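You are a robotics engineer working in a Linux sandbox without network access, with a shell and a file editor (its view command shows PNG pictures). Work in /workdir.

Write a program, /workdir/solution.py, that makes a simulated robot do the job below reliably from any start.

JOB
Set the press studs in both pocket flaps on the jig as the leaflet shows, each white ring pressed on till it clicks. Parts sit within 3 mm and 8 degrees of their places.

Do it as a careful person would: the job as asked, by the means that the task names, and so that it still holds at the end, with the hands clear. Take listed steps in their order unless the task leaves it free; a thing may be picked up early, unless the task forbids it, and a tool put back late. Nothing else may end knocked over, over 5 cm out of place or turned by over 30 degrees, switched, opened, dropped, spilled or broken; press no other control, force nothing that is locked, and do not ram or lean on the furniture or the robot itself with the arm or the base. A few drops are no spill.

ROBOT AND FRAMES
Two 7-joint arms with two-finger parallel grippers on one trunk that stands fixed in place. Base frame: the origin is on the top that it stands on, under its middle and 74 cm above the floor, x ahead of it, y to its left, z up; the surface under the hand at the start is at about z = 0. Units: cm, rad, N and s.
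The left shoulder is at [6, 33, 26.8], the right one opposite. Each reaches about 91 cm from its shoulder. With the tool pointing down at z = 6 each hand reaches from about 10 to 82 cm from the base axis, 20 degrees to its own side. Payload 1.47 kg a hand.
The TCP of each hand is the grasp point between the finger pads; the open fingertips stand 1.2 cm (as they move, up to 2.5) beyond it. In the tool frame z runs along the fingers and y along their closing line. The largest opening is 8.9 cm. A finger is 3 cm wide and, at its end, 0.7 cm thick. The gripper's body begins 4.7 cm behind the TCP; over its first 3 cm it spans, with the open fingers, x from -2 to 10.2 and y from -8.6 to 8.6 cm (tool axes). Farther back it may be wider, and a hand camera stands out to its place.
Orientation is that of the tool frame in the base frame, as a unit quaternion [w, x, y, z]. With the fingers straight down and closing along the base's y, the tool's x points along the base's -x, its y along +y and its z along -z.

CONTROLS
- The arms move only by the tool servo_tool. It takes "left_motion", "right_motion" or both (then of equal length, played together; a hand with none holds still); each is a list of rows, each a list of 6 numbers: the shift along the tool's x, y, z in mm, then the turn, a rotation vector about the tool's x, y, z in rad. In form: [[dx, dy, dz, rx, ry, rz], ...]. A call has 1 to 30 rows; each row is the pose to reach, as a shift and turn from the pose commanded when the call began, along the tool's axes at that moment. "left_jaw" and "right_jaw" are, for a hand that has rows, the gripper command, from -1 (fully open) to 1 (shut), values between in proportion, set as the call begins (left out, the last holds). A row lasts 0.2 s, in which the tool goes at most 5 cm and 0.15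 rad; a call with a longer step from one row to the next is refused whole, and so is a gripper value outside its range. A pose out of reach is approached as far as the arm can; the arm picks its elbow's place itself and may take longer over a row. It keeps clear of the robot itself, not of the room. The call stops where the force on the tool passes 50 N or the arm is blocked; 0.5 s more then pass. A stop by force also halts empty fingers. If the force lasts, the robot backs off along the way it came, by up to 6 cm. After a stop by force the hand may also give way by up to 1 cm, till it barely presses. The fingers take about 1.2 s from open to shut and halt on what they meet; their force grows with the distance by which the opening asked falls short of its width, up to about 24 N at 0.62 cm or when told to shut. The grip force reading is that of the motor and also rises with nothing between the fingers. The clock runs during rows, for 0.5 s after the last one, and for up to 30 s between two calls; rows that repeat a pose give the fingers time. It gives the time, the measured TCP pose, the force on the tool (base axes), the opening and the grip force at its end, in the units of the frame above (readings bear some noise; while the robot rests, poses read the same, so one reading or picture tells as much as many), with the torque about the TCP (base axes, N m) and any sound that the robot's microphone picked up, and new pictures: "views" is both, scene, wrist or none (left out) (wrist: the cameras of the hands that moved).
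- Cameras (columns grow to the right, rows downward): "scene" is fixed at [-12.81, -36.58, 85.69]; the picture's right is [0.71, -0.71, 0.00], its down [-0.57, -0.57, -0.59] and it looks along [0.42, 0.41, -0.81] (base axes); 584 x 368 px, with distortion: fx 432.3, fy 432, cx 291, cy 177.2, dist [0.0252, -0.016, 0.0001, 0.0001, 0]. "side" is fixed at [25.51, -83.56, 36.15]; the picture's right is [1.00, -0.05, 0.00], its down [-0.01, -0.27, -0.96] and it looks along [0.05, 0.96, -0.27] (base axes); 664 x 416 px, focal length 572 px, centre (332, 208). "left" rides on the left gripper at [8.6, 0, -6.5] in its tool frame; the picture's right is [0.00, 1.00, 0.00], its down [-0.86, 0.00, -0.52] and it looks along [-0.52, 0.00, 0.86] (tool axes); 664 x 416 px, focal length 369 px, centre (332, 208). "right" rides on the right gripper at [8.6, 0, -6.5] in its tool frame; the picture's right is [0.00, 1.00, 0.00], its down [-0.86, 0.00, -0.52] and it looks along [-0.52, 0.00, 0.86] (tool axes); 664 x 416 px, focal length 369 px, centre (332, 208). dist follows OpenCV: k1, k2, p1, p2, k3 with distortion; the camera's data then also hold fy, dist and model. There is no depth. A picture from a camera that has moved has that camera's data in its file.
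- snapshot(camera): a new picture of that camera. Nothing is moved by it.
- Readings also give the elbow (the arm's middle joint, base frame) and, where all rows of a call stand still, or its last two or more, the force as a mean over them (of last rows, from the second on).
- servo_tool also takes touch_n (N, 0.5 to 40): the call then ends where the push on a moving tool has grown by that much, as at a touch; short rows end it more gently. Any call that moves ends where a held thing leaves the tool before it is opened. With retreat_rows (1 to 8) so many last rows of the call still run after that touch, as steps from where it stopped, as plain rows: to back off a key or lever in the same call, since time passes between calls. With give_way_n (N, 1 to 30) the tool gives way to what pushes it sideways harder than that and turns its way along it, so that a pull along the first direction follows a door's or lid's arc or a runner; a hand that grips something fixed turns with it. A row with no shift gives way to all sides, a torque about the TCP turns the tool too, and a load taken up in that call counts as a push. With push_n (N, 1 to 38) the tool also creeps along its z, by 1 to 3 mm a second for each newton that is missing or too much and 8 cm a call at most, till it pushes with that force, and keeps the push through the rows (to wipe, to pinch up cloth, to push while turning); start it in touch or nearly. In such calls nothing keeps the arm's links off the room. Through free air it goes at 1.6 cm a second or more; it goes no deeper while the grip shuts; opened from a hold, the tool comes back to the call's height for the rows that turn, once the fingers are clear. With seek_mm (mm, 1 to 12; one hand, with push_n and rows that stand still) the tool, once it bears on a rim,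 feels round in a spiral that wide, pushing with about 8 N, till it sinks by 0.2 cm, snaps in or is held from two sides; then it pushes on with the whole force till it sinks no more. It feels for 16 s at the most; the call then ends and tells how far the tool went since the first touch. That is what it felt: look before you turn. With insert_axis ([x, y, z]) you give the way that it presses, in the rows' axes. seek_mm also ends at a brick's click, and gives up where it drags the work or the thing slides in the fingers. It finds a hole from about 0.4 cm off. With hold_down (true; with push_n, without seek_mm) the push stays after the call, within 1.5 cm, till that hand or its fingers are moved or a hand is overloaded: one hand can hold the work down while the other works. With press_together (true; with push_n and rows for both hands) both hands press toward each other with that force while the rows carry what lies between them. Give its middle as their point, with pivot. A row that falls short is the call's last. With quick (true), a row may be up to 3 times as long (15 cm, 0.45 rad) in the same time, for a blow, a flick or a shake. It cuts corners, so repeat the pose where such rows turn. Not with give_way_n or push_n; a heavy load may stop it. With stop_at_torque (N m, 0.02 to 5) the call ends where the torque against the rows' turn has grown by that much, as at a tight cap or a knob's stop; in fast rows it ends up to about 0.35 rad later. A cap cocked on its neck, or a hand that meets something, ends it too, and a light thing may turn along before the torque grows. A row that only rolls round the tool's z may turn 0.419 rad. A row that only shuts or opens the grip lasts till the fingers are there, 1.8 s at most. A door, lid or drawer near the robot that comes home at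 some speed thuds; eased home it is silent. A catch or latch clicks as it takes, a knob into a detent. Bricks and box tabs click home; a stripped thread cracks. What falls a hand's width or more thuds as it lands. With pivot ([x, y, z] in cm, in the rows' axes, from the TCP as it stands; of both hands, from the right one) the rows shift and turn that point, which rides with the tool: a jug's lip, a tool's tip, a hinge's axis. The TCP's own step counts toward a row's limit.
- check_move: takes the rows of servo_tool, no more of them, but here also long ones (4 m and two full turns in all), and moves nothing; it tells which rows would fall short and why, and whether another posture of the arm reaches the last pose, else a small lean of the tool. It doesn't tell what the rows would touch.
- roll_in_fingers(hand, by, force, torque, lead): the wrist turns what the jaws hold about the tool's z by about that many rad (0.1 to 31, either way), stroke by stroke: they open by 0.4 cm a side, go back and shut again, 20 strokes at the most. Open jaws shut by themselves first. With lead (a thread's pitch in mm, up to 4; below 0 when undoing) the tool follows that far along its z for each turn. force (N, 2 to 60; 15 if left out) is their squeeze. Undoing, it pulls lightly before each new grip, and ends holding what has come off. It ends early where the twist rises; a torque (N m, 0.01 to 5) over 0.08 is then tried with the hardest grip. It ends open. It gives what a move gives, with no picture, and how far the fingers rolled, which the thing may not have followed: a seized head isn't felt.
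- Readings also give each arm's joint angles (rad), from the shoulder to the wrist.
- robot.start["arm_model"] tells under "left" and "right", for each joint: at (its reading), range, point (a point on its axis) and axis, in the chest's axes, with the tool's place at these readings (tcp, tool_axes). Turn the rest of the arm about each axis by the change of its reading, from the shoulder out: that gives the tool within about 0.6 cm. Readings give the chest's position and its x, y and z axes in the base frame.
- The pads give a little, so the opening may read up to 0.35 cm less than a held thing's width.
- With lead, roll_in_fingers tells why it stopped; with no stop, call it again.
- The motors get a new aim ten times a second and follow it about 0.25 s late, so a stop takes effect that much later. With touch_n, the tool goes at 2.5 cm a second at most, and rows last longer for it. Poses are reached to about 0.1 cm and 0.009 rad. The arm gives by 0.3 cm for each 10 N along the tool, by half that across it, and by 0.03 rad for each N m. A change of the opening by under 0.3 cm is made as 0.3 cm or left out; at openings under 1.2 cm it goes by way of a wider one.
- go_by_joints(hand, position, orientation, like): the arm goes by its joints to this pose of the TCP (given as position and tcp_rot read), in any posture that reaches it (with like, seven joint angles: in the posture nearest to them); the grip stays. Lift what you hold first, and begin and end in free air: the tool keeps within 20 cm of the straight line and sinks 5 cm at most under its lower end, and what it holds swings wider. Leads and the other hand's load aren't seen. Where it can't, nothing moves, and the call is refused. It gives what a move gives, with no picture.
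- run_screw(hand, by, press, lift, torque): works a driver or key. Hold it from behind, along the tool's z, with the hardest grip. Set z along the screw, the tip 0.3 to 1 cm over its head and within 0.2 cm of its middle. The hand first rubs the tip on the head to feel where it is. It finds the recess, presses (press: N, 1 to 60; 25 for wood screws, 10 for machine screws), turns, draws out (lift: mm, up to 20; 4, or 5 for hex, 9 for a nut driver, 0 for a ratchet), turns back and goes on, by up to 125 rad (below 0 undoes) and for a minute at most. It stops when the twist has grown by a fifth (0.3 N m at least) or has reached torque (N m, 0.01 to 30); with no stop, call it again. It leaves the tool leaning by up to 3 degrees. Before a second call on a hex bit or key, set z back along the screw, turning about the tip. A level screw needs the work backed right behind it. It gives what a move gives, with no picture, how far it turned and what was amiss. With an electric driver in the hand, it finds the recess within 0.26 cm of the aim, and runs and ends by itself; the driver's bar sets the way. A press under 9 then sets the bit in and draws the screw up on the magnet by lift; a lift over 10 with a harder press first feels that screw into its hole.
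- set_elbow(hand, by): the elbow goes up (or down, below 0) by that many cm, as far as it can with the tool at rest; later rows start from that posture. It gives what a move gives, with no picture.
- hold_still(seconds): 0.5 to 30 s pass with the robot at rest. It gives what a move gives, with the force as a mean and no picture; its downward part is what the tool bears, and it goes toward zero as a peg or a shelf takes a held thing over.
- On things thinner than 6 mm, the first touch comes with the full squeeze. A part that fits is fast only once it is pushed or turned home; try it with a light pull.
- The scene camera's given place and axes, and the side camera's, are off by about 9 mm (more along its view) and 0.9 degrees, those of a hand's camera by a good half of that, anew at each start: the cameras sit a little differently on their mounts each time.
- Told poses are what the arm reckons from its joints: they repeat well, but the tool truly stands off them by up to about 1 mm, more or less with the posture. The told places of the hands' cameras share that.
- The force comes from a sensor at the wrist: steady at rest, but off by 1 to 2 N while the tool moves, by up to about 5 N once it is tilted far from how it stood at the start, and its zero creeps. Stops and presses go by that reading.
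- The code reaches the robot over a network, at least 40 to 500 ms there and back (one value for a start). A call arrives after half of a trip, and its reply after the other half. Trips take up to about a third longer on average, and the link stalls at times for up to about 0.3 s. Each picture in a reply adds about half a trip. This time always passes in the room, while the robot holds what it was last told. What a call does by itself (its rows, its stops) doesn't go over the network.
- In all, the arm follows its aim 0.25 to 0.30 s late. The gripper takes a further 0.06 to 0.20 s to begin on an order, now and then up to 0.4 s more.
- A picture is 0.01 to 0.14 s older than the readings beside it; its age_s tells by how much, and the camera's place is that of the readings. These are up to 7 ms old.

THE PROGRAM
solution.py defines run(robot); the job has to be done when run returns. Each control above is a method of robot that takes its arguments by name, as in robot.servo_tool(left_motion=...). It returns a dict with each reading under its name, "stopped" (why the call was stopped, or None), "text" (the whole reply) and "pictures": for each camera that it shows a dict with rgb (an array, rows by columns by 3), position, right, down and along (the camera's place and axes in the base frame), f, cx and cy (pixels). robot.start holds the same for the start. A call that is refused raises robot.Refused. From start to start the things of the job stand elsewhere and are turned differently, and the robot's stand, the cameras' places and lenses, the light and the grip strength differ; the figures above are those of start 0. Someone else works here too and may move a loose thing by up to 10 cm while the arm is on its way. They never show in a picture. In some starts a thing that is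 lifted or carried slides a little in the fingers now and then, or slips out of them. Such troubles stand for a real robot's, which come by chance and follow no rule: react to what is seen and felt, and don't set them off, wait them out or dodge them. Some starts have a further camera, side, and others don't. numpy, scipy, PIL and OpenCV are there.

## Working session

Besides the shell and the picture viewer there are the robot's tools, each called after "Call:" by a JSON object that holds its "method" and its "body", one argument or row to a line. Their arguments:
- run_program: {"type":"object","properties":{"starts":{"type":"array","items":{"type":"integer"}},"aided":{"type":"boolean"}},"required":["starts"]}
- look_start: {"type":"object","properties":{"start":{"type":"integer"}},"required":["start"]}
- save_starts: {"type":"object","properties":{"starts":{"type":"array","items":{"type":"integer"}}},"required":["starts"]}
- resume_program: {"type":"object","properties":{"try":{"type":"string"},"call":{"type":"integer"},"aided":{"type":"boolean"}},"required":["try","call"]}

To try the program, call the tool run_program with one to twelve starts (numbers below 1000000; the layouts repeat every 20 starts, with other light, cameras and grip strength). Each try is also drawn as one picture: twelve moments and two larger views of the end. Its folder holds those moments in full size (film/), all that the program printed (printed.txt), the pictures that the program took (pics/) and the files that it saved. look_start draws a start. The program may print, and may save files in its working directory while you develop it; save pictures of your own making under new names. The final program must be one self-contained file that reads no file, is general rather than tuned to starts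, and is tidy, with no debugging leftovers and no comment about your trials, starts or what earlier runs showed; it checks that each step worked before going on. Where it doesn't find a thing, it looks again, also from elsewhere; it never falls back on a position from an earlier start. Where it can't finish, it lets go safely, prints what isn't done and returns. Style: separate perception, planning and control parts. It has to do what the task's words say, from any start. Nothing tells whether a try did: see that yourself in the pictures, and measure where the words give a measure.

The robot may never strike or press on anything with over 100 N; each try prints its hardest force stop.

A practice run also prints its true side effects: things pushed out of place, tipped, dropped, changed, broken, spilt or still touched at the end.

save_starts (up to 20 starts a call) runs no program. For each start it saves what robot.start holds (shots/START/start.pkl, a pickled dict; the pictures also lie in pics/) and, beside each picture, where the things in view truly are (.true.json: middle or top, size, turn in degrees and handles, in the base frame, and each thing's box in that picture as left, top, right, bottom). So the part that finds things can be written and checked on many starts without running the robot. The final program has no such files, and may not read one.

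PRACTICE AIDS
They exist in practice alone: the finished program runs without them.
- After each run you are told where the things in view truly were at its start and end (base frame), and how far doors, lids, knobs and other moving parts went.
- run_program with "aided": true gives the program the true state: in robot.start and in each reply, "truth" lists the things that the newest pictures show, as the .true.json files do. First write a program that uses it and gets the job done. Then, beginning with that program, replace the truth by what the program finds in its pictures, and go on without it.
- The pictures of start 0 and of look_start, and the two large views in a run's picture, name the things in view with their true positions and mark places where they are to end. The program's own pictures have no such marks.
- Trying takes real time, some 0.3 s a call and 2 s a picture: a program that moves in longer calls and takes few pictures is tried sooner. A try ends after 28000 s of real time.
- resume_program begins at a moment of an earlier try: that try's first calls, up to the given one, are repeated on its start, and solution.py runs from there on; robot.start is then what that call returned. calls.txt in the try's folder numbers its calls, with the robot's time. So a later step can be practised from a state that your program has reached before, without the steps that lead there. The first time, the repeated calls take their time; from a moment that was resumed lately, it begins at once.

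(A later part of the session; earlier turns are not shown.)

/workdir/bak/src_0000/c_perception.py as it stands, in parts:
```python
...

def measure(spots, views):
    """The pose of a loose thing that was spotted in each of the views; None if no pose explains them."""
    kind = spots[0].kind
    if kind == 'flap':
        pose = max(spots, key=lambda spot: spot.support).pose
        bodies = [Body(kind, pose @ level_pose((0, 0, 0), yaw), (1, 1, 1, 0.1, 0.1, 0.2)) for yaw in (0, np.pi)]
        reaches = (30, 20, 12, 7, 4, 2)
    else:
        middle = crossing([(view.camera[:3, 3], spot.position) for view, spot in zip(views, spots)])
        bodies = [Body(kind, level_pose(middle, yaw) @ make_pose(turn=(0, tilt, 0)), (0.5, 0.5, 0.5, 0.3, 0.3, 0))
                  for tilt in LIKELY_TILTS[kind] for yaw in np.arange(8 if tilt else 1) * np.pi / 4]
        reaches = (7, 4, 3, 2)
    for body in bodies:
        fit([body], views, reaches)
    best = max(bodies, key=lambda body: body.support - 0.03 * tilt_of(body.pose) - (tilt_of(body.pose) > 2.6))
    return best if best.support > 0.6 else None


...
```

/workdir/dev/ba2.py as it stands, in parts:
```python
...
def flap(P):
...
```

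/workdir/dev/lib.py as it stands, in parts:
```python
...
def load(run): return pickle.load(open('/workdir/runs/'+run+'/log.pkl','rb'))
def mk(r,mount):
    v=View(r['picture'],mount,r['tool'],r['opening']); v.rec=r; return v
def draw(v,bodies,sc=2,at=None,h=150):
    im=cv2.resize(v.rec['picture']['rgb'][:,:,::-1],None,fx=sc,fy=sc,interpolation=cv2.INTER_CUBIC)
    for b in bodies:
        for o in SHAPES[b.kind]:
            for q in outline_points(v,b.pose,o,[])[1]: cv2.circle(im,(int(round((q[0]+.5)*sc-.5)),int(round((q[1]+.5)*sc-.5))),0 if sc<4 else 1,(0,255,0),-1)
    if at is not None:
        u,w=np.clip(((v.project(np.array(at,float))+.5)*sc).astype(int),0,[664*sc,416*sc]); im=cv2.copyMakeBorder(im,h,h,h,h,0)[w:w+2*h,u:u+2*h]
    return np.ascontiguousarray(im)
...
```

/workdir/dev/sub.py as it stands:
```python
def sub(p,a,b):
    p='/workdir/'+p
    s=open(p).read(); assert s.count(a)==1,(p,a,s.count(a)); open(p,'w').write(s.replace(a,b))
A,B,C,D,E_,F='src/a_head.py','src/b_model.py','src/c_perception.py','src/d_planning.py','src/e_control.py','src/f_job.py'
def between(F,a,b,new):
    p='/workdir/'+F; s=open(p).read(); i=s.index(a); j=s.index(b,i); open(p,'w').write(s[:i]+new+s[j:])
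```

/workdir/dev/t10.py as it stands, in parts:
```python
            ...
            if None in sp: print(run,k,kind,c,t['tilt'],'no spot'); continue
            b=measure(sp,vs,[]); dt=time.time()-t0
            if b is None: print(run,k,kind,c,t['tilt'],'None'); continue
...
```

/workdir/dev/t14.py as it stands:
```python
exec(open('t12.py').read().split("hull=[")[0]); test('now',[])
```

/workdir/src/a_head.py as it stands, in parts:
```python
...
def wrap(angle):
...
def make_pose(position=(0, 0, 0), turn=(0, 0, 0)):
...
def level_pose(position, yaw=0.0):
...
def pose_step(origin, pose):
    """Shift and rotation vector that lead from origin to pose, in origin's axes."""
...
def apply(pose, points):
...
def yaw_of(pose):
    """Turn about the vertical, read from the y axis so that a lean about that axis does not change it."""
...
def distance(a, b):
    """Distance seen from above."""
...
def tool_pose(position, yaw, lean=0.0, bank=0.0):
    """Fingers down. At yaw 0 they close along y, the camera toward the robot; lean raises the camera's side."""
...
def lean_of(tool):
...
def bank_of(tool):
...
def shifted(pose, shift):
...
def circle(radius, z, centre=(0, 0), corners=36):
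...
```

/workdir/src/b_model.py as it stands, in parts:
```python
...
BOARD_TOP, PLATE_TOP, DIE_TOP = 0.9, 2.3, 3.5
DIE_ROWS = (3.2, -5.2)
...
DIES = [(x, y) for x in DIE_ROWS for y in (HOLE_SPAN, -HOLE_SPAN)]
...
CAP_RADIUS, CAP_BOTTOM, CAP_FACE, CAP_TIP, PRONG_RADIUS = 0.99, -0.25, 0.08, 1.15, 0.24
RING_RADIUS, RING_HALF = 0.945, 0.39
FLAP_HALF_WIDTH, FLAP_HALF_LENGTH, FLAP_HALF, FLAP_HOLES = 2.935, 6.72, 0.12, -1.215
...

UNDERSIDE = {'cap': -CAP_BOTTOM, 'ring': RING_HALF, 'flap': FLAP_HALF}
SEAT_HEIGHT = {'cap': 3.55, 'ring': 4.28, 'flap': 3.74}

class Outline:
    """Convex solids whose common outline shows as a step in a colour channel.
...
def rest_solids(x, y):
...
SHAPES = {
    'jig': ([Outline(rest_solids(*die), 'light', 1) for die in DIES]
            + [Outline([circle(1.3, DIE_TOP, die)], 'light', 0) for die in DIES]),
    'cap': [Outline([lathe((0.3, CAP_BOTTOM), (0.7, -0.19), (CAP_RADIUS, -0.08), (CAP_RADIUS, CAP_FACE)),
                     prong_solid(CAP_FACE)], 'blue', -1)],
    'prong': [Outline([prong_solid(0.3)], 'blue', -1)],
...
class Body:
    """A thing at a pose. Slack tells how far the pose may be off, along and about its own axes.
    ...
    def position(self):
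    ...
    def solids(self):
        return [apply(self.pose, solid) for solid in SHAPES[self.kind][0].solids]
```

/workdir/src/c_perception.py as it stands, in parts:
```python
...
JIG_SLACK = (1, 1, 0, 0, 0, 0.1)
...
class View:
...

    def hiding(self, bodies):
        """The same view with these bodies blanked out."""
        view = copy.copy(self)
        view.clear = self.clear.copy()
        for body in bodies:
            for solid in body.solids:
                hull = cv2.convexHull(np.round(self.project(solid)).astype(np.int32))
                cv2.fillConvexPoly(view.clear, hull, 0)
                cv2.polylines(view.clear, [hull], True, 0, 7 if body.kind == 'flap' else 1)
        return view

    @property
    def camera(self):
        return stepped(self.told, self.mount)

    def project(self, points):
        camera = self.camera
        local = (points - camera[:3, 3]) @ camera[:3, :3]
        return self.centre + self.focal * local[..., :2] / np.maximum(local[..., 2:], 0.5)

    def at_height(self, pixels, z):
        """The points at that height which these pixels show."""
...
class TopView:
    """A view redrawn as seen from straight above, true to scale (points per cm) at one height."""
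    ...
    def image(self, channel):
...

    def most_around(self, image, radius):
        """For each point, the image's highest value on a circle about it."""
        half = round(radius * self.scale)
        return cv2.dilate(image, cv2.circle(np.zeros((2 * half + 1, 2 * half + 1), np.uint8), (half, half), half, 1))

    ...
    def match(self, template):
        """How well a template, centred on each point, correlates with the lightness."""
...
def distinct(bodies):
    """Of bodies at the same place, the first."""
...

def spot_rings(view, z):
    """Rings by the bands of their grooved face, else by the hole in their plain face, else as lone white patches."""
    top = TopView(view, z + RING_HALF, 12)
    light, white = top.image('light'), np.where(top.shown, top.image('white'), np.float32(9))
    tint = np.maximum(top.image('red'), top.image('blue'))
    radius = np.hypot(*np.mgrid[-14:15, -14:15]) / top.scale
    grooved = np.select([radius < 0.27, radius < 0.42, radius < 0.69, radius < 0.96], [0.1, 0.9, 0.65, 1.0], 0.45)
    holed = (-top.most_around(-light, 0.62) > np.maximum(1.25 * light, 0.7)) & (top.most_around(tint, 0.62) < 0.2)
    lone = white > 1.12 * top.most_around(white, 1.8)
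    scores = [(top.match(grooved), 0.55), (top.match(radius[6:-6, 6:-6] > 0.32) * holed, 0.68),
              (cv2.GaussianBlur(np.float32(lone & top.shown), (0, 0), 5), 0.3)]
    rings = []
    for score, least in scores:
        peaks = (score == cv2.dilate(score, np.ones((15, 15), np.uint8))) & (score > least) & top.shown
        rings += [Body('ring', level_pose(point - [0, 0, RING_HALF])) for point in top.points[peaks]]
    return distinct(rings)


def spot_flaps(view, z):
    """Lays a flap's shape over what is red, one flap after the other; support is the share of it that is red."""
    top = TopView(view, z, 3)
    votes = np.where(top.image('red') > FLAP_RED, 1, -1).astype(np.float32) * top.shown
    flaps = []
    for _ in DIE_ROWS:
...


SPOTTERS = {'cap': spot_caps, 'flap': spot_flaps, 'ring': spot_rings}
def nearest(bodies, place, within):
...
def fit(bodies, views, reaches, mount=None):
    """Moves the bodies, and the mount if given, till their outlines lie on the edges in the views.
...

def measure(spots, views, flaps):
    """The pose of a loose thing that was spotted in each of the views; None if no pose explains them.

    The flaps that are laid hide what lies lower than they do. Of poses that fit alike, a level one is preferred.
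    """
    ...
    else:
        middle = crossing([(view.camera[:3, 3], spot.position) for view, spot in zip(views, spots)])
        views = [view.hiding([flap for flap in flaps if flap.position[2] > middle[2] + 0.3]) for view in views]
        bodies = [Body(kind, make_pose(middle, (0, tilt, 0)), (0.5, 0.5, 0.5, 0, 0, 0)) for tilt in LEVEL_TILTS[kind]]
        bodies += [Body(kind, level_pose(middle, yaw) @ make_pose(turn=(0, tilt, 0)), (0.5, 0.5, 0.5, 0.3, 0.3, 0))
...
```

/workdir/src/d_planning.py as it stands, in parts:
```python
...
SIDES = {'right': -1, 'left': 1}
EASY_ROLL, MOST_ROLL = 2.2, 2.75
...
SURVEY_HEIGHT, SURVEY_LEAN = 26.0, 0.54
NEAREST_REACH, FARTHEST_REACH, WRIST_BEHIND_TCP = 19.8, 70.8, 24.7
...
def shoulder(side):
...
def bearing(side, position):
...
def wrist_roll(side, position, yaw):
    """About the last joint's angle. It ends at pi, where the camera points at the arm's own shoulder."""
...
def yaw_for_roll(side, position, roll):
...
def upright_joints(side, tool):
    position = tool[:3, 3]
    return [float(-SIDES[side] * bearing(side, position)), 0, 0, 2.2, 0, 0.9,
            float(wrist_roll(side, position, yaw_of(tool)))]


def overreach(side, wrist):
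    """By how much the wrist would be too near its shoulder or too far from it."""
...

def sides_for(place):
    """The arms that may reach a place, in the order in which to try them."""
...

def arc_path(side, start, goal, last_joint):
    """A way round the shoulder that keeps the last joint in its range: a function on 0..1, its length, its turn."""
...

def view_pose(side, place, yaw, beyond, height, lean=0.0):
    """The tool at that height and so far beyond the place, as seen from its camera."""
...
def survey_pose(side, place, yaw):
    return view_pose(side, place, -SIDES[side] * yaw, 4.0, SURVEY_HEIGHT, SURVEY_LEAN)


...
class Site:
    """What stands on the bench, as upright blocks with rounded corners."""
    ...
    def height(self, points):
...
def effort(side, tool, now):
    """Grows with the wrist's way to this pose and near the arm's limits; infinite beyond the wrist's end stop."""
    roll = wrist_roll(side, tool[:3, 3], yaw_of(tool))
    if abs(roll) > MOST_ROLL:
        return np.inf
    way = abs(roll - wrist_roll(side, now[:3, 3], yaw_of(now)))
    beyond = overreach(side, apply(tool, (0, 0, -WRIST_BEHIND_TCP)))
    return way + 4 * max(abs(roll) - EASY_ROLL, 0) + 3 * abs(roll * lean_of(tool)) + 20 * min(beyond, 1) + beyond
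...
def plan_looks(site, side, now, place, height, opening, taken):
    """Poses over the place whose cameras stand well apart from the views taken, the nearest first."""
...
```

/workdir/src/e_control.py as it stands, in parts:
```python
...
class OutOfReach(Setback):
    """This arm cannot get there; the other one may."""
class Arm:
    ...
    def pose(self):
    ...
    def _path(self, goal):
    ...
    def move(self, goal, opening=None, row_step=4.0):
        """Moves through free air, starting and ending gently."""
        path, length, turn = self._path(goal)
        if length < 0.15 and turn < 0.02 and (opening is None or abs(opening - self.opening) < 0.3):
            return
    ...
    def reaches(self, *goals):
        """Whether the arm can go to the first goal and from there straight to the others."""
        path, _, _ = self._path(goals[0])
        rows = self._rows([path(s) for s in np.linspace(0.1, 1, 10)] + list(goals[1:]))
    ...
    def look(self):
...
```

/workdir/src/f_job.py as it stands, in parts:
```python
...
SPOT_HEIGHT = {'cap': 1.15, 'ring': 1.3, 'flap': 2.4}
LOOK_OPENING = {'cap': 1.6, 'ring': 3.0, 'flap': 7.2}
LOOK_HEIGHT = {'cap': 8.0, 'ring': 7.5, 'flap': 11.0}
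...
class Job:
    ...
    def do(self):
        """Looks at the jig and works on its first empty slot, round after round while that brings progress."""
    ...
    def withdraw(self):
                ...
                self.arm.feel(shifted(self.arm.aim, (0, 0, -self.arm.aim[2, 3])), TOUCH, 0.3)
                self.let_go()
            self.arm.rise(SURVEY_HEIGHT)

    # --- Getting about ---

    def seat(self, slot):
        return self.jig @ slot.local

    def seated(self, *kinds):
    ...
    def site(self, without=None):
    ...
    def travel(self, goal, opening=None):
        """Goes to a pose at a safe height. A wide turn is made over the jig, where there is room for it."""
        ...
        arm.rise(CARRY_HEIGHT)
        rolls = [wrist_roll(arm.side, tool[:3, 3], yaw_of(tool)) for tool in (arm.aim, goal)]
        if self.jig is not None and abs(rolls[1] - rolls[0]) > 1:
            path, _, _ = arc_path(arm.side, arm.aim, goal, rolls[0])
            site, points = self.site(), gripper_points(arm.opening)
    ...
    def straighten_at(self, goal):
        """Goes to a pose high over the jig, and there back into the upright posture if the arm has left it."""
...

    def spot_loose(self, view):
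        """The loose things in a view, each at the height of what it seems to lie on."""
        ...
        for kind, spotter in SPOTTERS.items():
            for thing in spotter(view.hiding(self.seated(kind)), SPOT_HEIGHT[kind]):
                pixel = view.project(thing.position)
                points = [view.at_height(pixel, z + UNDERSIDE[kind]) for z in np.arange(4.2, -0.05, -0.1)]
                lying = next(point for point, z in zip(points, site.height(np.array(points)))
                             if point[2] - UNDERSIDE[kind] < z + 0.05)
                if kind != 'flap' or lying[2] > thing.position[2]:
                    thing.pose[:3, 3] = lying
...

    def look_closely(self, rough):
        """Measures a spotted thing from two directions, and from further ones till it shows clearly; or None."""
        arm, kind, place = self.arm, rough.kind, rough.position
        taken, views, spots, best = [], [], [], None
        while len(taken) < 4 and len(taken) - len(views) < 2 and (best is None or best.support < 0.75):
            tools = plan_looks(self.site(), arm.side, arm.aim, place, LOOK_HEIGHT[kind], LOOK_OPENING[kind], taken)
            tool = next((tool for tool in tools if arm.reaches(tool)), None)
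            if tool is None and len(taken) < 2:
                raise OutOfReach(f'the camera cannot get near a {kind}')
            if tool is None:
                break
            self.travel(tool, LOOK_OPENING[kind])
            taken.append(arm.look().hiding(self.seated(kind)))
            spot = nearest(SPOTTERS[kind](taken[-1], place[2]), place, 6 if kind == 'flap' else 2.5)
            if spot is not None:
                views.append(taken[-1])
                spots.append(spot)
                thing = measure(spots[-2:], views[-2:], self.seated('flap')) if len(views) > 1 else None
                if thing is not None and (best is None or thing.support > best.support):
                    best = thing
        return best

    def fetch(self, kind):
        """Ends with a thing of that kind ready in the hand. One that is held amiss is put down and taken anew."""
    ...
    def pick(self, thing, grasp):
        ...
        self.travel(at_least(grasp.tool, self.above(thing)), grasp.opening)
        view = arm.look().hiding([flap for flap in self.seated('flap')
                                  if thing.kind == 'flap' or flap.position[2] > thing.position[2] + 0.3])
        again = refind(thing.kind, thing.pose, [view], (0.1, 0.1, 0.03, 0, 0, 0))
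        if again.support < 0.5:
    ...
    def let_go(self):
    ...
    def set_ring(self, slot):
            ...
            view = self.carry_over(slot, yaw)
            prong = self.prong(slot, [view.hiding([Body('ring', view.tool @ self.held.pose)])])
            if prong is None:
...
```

View /workdir/tmp/s.png

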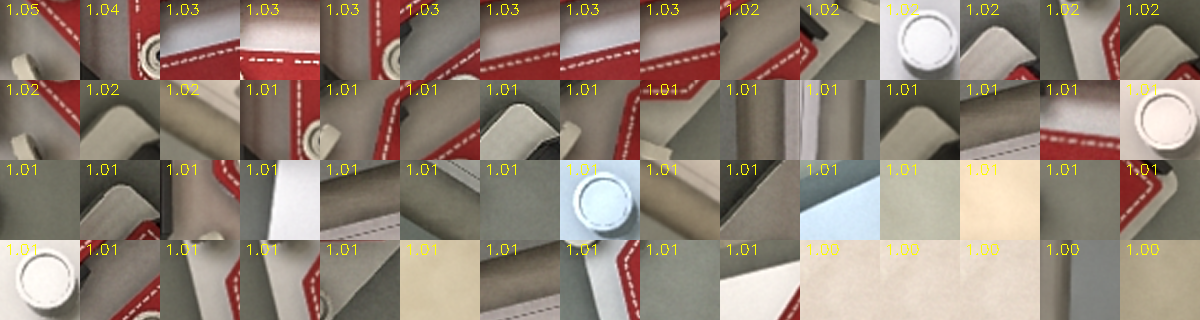

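```bash
cd /workdir/dev; cat > e8.py <<'E'
from sub import *
between(C,"    def hiding(","    @property",'''    def hiding(self, solids, margin=0):
        """The same view with these solids blanked out, and so many pixels around them."""
        view = copy.copy(self)
        view.clear = self.clear.copy()
        for solid in solids:
            hull = cv2.convexHull(np.round(self.project(solid)).astype(np.int32))
            cv2.fillConvexPoly(view.clear, hull, 0)
            cv2.polylines(view.clear, [hull], True, 0, 1 + 2 * margin)
        return view

''')
between(C,"    def most_around(","    def draw(",'''    def most_on(self, image, loop):
        """For each point, the image's highest value on a closed line that is given relative to it."""
        corners = np.round(loop[:, :2] * self.scale).astype(np.int32)
        half = np.abs(corners).max()
        return cv2.dilate(image, cv2.polylines(np.zeros((2 * half + 1,) * 2, np.uint8), [corners + half], True, 1))

    def peaks(self, score, least):
        return (score == cv2.dilate(score, np.ones((15, 15), np.uint8))) & (score > least) & self.shown

''')
between(C,"def spot_rings(","def spot_flaps",'''def lying_rings(top):
    """Rings by the bands of their grooved face, or by the hole in their plain face."""
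    radius = np.hypot(*np.mgrid[-14:15, -14:15]) / top.scale
    grooved = np.select([radius < 0.27, radius < 0.42, radius < 0.69, radius < 0.96], [0.1, 0.9, 0.65, 1.0], 0.45)
    face, tint = circle(0.6, 0), np.maximum(top.image('red'), top.image('blue'))
    holed = (-top.most_on(-top.light, face) > np.maximum(1.25 * top.light, 0.7)) & (top.most_on(tint, face) < 0.2)
    points = [*top.points[top.peaks(top.match(grooved), 0.55)],
              *top.points[top.peaks(top.match(radius[6:-6, 6:-6] > 0.32) * holed, 0.68)]]
    return [Body('ring', level_pose(point - [0, 0, RING_HALF])) for point in points]


def standing_rings(top):
    """Rings on their edge, by a bar that is whiter than all around it."""
    white = cv2.GaussianBlur(np.where(top.shown, top.image('white'), np.float32(9)), (0, 0), 0.7)
    corners, yaws = np.array([(1, 1, 0), (1, -1, 0), (-1, -1, 0), (-1, 1, 0)]), np.radians(np.arange(0, 180, 15))
    ratios = []
    for yaw in yaws:
        bar, around = (apply(level_pose((0, 0, 0), yaw), corners * size) for size in ((0.12, 0.55, 0), (0.72, 1.3, 0)))
        ratios.append(-top.most_on(-white, bar) / np.maximum(top.most_on(white, around), 0.8))
    peaks = top.peaks(np.max(ratios, axis=0), 1.07)
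    return [Body('ring', level_pose(point - [0, 0, RING_RADIUS], yaw) @ make_pose(turn=(0, np.pi / 2, 0)))
            for point, yaw in zip(top.points[peaks], yaws[np.argmax(ratios, axis=0)[peaks]])]


def spot_rings(view, z):
    top = TopView(view, z + RING_HALF, 12)
    return distinct(lying_rings(top) + standing_rings(top))


''')
sub(C,"def measure(spots, views, flaps):","def measure(spots, views):")
sub(C,"    The flaps that are laid hide what lies lower than they do. Of poses","    Of poses")
sub(C,"        views = [view.hiding([flap for flap in flaps if flap.position[2] > middle[2] + 0.3]) for view in views]\n","")
sub(B,'''        return [apply(self.pose, solid) for solid in SHAPES[self.kind][0].solids]
''','''        return [apply(self.pose, solid) for solid in SHAPES[self.kind][0].solids]

    @property
    def underside(self):
        """How far below its position it rests."""
        return self.position[2] - np.vstack(self.solids)[:, 2].min()
''')
sub(B,"UNDERSIDE = {'cap': -CAP_BOTTOM, 'ring': RING_HALF, 'flap': FLAP_HALF}\n","")
sub(B,"    'jig': ([Outline(rest_solids(*die), 'light', 1) for die in DIES]\n            + [Outline([circle(1.3, DIE_TOP, die)], 'light', 0) for die in DIES]),",
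"    'jig': ([Outline([solid for die in DIES for solid in rest_solids(*die)], 'light', 1)]\n            + [Outline([circle(1.3, DIE_TOP, die)], 'light', 0) for die in DIES]),")

between(D,"def overreach(","def sides_for",'''def wrist_of(tool):
    return apply(tool, (0, 0, -WRIST_BEHIND_TCP))


def overreach(side, wrist):
    """By how much the wrist would be too near its shoulder or too far from it."""
    span = distance(wrist, shoulder(side))
    return max(NEAREST_REACH - span, span - FARTHEST_REACH, 0)


''')
sub(D,"overreach(side, apply(tool, (0, 0, -WRIST_BEHIND_TCP)))","overreach(side, wrist_of(tool))")
between(D,"def arc_path(","def view_pose",'''def tool_roll(side, tool):
    return wrist_roll(side, wrist_of(tool), yaw_of(tool))


def arc_path(side, start, goal, last_joint):
    """The wrist's way round the shoulder that keeps the last joint in its range, as a function on 0..1."""
    def polar(tool):
        wrist = wrist_of(tool)
        return np.array([distance(wrist, shoulder(side)), bearing(side, wrist), tool[2, 3], tool_roll(side, tool),
                         lean_of(tool), bank_of(tool)])

    first = polar(start)
    first[3] = last_joint + wrap(first[3] - last_joint)
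    change = polar(goal) - first

    def path(share):
        radius, angle, z, roll, lean, bank = first + share * change
        wrist = shoulder(side) + radius * np.array([np.cos(angle), np.sin(angle)])
        tool = tool_pose((0, 0, z), yaw_for_roll(side, wrist, roll), lean, bank)
        return shifted(tool, (*(wrist - wrist_of(tool)[:2]), 0))

    return path


''')
sub(D,'''    position = tool[:3, 3]
    return [float(-SIDES[side] * bearing(side, position)), 0, 0, 2.2, 0, 0.9,
            float(wrist_roll(side, position, yaw_of(tool)))]
''','''    return [float(-SIDES[side] * bearing(side, wrist_of(tool))), 0, 0, 2.2, 0, 0.9, float(tool_roll(side, tool))]
''')
sub(D,'''    return view_pose(side, place, -SIDES[side] * yaw, 4.0, SURVEY_HEIGHT, SURVEY_LEAN)
''','''    """The camera looking straight down at the place, turned as near to that yaw as leaves the arm unfolded."""
    tools = [view_pose(side, place, -SIDES[side] * yaw + turn, 4.0, SURVEY_HEIGHT, SURVEY_LEAN)
             for turn in (0, 0.8, -0.8, 1.6, -1.6, 2.4, -2.4)]
    return max(tools, key=lambda tool: min(distance(wrist_of(tool), shoulder(side)), 30))
''')
sub(D,'''    roll = wrist_roll(side, tool[:3, 3], yaw_of(tool))
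    if abs(roll) > MOST_ROLL:''','''    roll = tool_roll(side, tool)
    if abs(roll) > MOST_ROLL:''')
sub(D,"wrist_roll(side, now[:3, 3], yaw_of(now))","tool_roll(side, now)")
sub(E_,'''        path, length, turn = self._path(goal)
''','''        path = self._path(goal)
        steps = np.array([pose_step(path(share), path(share + 0.1)) for share in np.arange(0, 0.95, 0.1)])
        length, turn = (10 * np.linalg.norm(part, axis=1).max() for part in (steps[:, :3], steps[:, 3:]))
''')
sub(E_,"path, _, _ = self._path(goals[0])","path = self._path(goals[0])")
sub(F,"path, _, _ = arc_path(","path = arc_path(")
sub(F,"rolls = [wrist_roll(arm.side, tool[:3, 3], yaw_of(tool)) for tool in (arm.aim, goal)]","rolls = [tool_roll(arm.side, tool) for tool in (arm.aim, goal)]")
sub(F,'''    def spot_loose(self, view):''','''    def screened(self, view, kind, z=np.inf):
        """The view without the seated things of a kind, and without what on the jig may hide a stud at that height."""
        solids = [solid for body in self.seated(kind) for solid in body.solids]
        if kind != 'flap' and z < DIE_TOP - 0.1:
            solids += [solid for body in [Body('jig', self.jig)] + self.seated('flap') for solid in body.solids]
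        return view.hiding(solids, 3 if kind == 'flap' else 0)

    def spot_loose(self, view):''')
sub(F,'''spotter(view.hiding(self.seated(kind)), SPOT_HEIGHT[kind]):
                pixel = view.project(thing.position)
                points = [view.at_height(pixel, z + UNDERSIDE[kind]) for z in np.arange(4.2, -0.05, -0.1)]
                lying = next(point for point, z in zip(points, site.height(np.array(points)))
                             if point[2] - UNDERSIDE[kind] < z + 0.05)
''','''spotter(self.screened(view, kind), SPOT_HEIGHT[kind]):
                pixel, grounds = view.project(thing.position), np.arange(4.2, -0.05, -0.1)
                points = np.array([view.at_height(pixel, z) for z in grounds + thing.underside])
                lying = points[np.argmax(grounds < site.height(points) + 0.05)]
''')
between(F,"    def look_closely(","    def fetch(",'''    def look_closely(self, rough):
        """Measures a spotted thing from two directions, and from further ones till it shows clearly; or None."""
        arm, kind, place = self.arm, rough.kind, rough.position
        views, spots, best = [], [], None
        while len(views) < 4 and (best is None or best.support < 0.75):
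            tools = plan_looks(self.site(), arm.side, arm.aim, place, LOOK_HEIGHT[kind], LOOK_OPENING[kind], views)
            tool = next((tool for tool in tools if arm.reaches(tool)), None)
            if tool is None and len(views) < 2:
                raise OutOfReach(f'the camera cannot get near a {kind}')
            if tool is None:
                break
            self.travel(tool, LOOK_OPENING[kind])
            view = arm.look()
            seen = SPOTTERS[kind](self.screened(view, kind), place[2])
            spots.append(nearest(seen, place, 6 if kind == 'flap' else 2.5) or rough)
            views.append(self.screened(view, kind, place[2]))
            thing = measure(spots[-2:], views[-2:]) if len(views) > 1 else None
            if thing is not None and (best is None or thing.support > best.support):
                best = thing
        return best

''')
sub(F,'''        view = arm.look().hiding([flap for flap in self.seated('flap')
                                  if thing.kind == 'flap' or flap.position[2] > thing.position[2] + 0.3])
''','''        view = self.screened(arm.look(), thing.kind, thing.position[2])
''')
sub(F,"[view.hiding([Body('ring', view.tool @ self.held.pose)])]","[view.hiding(Body('ring', view.tool @ self.held.pose).solids)]")
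sub(F,'''                self.let_go()
                place = apply(tool, grip[:3, 3])
                place[2] = Site(self.jig).height(place)[0] + UNDERSIDE[kind]
                return Body(kind, level_pose(place))
''','''                self.let_go()
                if abs(lean_of(tool)) > 0.4:
                    self.straighten_at(view_pose(arm.side, self.jig[:3, 3], yaw_of(tool), 0, 15))
                thing = Body(kind, level_pose(apply(tool, grip[:3, 3])))
                thing.pose[2, 3] = Site(self.jig).height(thing.position)[0] + thing.underside
                return thing
''')
E
python3 e8.py; sed -i 's/measure(sp,vs,\[\])/measure(sp,vs)/; s/g\[.measure.\](sp,vs,\[\])/g["measure"](sp,vs)/' t_meas.py t10.py t11.py t12.py t13.py
python3 t14.py; cat > t16.py <<'E'
from lib import *
# left-arm calibration with laid flaps, on logged views
import os
for run in [os.path.basename(p) for p in sorted(glob.glob('/workdir/runs/01[2-6]*'))]:
    L=load(run)['views']; ks=[k for k,r in enumerate(L) if r['tag']=='use' and r['side']=='left'][:5]
    if len(ks)<5: continue
    J=[t for r in L for t in r['truth'] or [] if 'jig' in t['name']][0]['centre']; jp=level_pose((J[0]+.08,J[1]-.05,0))
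    fl=[t['centre'][0] for t in L[ks[0]]['truth'] if t['name'].endswith('flap') and abs(t['centre'][2]-3.8)<.15]
    out=[]
    for sl,fs in ((JIG_SLACK,(1,1,0,0,0,.1)),((.1,.1,0,0,0,.005),(.1,.1,0,0,0,.01)),((.03,.03,0,0,0,.002),(.03,.03,0,0,0,.005))):
        m=np.zeros(6); vs=[mk(L[k],m) for k in ks]; j=Body('jig',jp,sl)
        F=[Body('flap',jp@make_pose((x-FLAP_HOLES,0,3.74)),fs) for x in DIE_ROWS if any(abs(f-jp[0,3]-x-1.2)<.5 for f in fl)]
        fit([j]+F,vs,(32,24,16,10,6,4,3,2),m); out.append('%.2f %s %s'%(j.support,(j.position-J)[:2].round(2),m[:3].round(2)))
    print(run,len(fl),' | '.join(out))
E
python3 t16.py
```

```text
now
   0 95 85 81 86 89 94 79 80 77
   90 71 83 69 79 63 92 89 90 79 84 89 85 63 72 84 81 83
   180 87 87 83 88 86 81 85 83 83 90 88 86
012_start10 2 0.97 [ 0.08 -0.11] [-0.07  0.54  0.99] | 0.97 [ 0.08 -0.11] [-0.07  0.54  0.99] | 0.97 [ 0.08 -0.1 ] [-0.07  0.54  0.98]
012_start11 2 0.96 [0.02 0.09] [0.37 0.09 0.17] | 0.96 [0.02 0.09] [0.36 0.09 0.17] | 0.93 [0.02 0.07] [0.35 0.09 0.17]
012_start15 0 0.85 [0.06 0.04] [0.26 0.14 1.19] | 0.85 [0.06 0.04] [0.26 0.14 1.19] | 0.85 [0.06 0.04] [0.26 0.14 1.19]
012_start16 0 0.88 [-0.03  0.06] [ 0.56 -0.18  0.08] | 0.88 [-0.03  0.06] [ 0.56 -0.18  0.08] | 0.88 [-0.03  0.06] [ 0.55 -0.18  0.08]
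012_start5 0 0.86 [-0.05 -0.03] [ 0.05 -0.2   0.35] | 0.86 [-0.05 -0.03] [ 0.05 -0.2   0.35] | 0.86 [-0.05 -0.03] [ 0.05 -0.2   0.35]
012_start6 2 0.96 [-0.02  0.13] [0.07 0.14 1.05] | 0.97 [-0.02  0.12] [0.07 0.14 1.05] | 0.90 [-0.02  0.09] [0.06 0.15 1.04]
013_start14 2 0.98 [ 0.03 -0.09] [ 0.38  0.21 -1.2 ] | 0.98 [ 0.03 -0.09] [ 0.38  0.21 -1.2 ] | 0.98 [ 0.03 -0.08] [ 0.39  0.21 -1.2 ]
013_start22 2 0.93 [-0.   -0.15] [-0.74 -0.34  0.02] | 0.90 [-0.   -0.14] [-0.75 -0.34  0.02] | 0.88 [ 0.   -0.13] [-0.76 -0.34  0.02]
013_start32 2 0.94 [ 0.   -0.12] [-0.41 -0.23 -0.27] | 0.94 [ 0.   -0.12] [-0.41 -0.23 -0.27] | 0.93 [ 0.01 -0.1 ] [-0.42 -0.23 -0.27]
014_start25 0 0.92 [0.1  0.02] [ 0.26  0.1  -0.37] | 0.92 [0.1  0.02] [ 0.26  0.1  -0.37] | 0.92 [0.1  0.02] [ 0.27  0.1  -0.37]
016_start14 2 0.97 [ 0.06 -0.09] [ 0.38  0.18 -1.22] | 0.97 [ 0.06 -0.09] [ 0.38  0.18 -1.22] | 0.97 [ 0.06 -0.08] [ 0.39  0.18 -1.21]
016_start20 2 0.95 [-0.08 -0.06] [-0.46  0.11 -0.5 ] | 0.95 [-0.08 -0.06] [-0.47  0.11 -0.5 ] | 0.95 [-0.07 -0.06] [-0.5   0.11 -0.49]
016_start23 2 0.92 [-0.07  0.09] [0.06 0.29 0.59] | 0.92 [-0.07  0.09] [0.06 0.29 0.59] | 0.89 [-0.06  0.06] [0.04 0.29 0.6 ]
```

```bash
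cd /workdir; ls; wc -l src/*; cat src/a_head.py src/b_model.py
```

```text
bak
dev
pics
runs
shots
solution.py
src
start0
tmp
   93 src/a_head.py
   89 src/b_model.py
  360 src/c_perception.py
  327 src/d_planning.py
  137 src/e_control.py
  442 src/f_job.py
 1448 total
"""Sets the press studs in both pocket flaps: caps into the dies, flaps over the prongs, rings pressed on.

Lengths are in cm, angles in rad, forces in N. A pose is a 4 x 4 matrix in the base frame.
"""
import copy
from contextlib import suppress

import cv2
import numpy as np
from scipy.ndimage import gaussian_filter1d, map_coordinates
from scipy.spatial.transform import Rotation


# ======================================================================================================
# Geometry
# ======================================================================================================

def wrap(angle):
    return (angle + np.pi) % (2 * np.pi) - np.pi


def make_pose(position=(0, 0, 0), turn=(0, 0, 0)):
    pose = np.eye(4)
    pose[:3, :3] = Rotation.from_rotvec(turn).as_matrix()
    pose[:3, 3] = position
    return pose


def level_pose(position, yaw=0.0):
    return make_pose(position, (0, 0, yaw))


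def pose_step(origin, pose):
    """Shift and rotation vector that lead from origin to pose, in origin's axes."""
    step = np.linalg.solve(origin, pose)
    return np.r_[step[:3, 3], Rotation.from_matrix(step[:3, :3]).as_rotvec()]


def stepped(pose, step):
    return pose @ make_pose(step[:3], step[3:])


def apply(pose, points):
    return np.asarray(points, float) @ pose[:3, :3].T + pose[:3, 3]


def yaw_of(pose):
    """Turn about the vertical, read from the y axis so that a lean about that axis does not change it."""
    return np.arctan2(-pose[0, 1], pose[1, 1])


def tilt_of(pose):
    return np.arccos(np.clip(pose[2, 2], -1, 1))


def distance(a, b):
    """Distance seen from above."""
    return np.hypot(a[0] - b[0], a[1] - b[1])


def tool_pose(position, yaw, lean=0.0, bank=0.0):
    """Fingers down. At yaw 0 they close along y, the camera toward the robot; lean raises the camera's side."""
    return level_pose(position, yaw) @ make_pose(turn=(bank, 0, 0)) @ make_pose(turn=(0, np.pi + lean, 0))


def lean_of(tool):
    return np.arctan2(tool[2, 0], -tool[2, 2])


def bank_of(tool):
    return np.arcsin(tool[2, 1])


def shifted(pose, shift):
    return make_pose(shift) @ pose


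def at_least(pose, height):
    return shifted(pose, (0, 0, max(height - pose[2, 3], 0)))


def box(xs, ys, zs):
    return np.array([(x, y, z) for x in xs for y in ys for z in zs], float)


def circle(radius, z, centre=(0, 0), corners=36):
    angles = np.arange(corners) * 2 * np.pi / corners
    return np.c_[centre[0] + radius * np.cos(angles), centre[1] + radius * np.sin(angles), np.full(corners, z)]


def lathe(*profile):
    return np.vstack([circle(radius, z) for radius, z in profile])


# ======================================================================================================
# The things, by their dimensions
# ======================================================================================================

FULL_OPENING = 8.89

# The jig's frame lies on the bench under the middle of its plate, x pointing from the dies to their stops.
BOARD_TOP, PLATE_TOP, DIE_TOP = 0.9, 2.3, 3.5
DIE_ROWS = (3.2, -5.2)
HOLE_SPAN = 3.2
DIES = [(x, y) for x in DIE_ROWS for y in (HOLE_SPAN, -HOLE_SPAN)]
FLAP_RAILS = [(11, 19), (11, -19)]

# A cap's frame lies in the middle of its head, z along the prong. A ring's lies in its middle, z toward the
# grooved face. A flap's lies in its middle, x toward the straight edge.
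CAP_RADIUS, CAP_BOTTOM, CAP_FACE, CAP_TIP, PRONG_RADIUS = 0.99, -0.25, 0.08, 1.15, 0.24
RING_RADIUS, RING_HALF = 0.945, 0.39
FLAP_HALF_WIDTH, FLAP_HALF_LENGTH, FLAP_HALF, FLAP_HOLES = 2.935, 6.72, 0.12, -1.215
FLAP_CORNERS = [(x, side * y) for side in (1, -1)
                for x, y in ((FLAP_HALF_WIDTH, FLAP_HALF_LENGTH), (-0.165, FLAP_HALF_LENGTH), (-FLAP_HALF_WIDTH, 3.81))]

SEAT_HEIGHT = {'cap': 3.55, 'ring': 4.28, 'flap': 3.74}


class Outline:
    """Convex solids whose common outline shows as a step in a colour channel.

    Polarity is +1 where the channel is higher outside, -1 where it is higher inside, 0 where it may be either.
    Face is +1 or -1 for an outline that shows only from that side along the thing's z.
    """

    def __init__(self, solids, channel, polarity, face=0):
        self.solids, self.channel, self.polarity, self.face = solids, channel, polarity, face


def rest_solids(x, y):
    ys = np.sign(y) * np.array([3.0, 6.38])
    return [box((x + 2.79, x + 4.32), ys, (PLATE_TOP, 3.58)), box((x + 4.32, x + 4.78), ys, (PLATE_TOP, 4.1))]


def prong_solid(foot):
    return lathe((PRONG_RADIUS, foot), (PRONG_RADIUS, 0.85), (0.1, CAP_TIP))


SHAPES = {
    'jig': ([Outline([solid for die in DIES for solid in rest_solids(*die)], 'light', 1)]
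            + [Outline([circle(1.3, DIE_TOP, die)], 'light', 0) for die in DIES]),
    'cap': [Outline([lathe((0.3, CAP_BOTTOM), (0.7, -0.19), (CAP_RADIUS, -0.08), (CAP_RADIUS, CAP_FACE)),
                     prong_solid(CAP_FACE)], 'blue', -1)],
    'prong': [Outline([prong_solid(0.3)], 'blue', -1)],
    'ring': [Outline([lathe((RING_RADIUS, -RING_HALF), (RING_RADIUS, 0.31), (0.87, RING_HALF))], 'light', 0),
             Outline([circle(0.69, RING_HALF)], 'light', 1, face=1),
             Outline([circle(0.40, 0.28)], 'light', -1, face=1),
             Outline([circle(0.275, 0.28)], 'light', 1, face=1),
             Outline([circle(0.325, -RING_HALF)], 'light', 1, face=-1)],
    'flap': ([Outline([np.array([(x, y, z) for x, y in FLAP_CORNERS for z in (-FLAP_HALF, FLAP_HALF)])], 'red', -1)]
             + [Outline([circle(0.24, 0, (FLAP_HOLES, y))], 'red', 1) for y in (HOLE_SPAN, -HOLE_SPAN)]),
}


def fingertip_reach(opening):
    """How far the fingertips stand beyond the TCP."""
    return np.interp(opening, [0, 0.8, 2, 3.1, 4.4, 5.8, 7.3, 8.9], [2.43, 2.49, 2.5, 2.45, 2.35, 2.13, 1.76, 1.23])


class Body:
    """A thing at a pose. Slack tells how far the pose may be off, along and about its own axes.

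    Support is the share of its outline that pictures bear out, evidence the points borne out less the others.
    """

    def __init__(self, kind, pose, slack=(0, 0, 0, 0, 0, 0), support=0.0):
        self.kind, self.pose, self.slack = kind, pose, np.array(slack, float)
        self.support, self.evidence = support, 0

    @property
    def position(self):
        return self.pose[:3, 3]

    @property
    def solids(self):
        return [apply(self.pose, solid) for solid in SHAPES[self.kind][0].solids]

    @property
    def underside(self):
        """How far below its position it rests."""
        return self.position[2] - np.vstack(self.solids)[:, 2].min()
```

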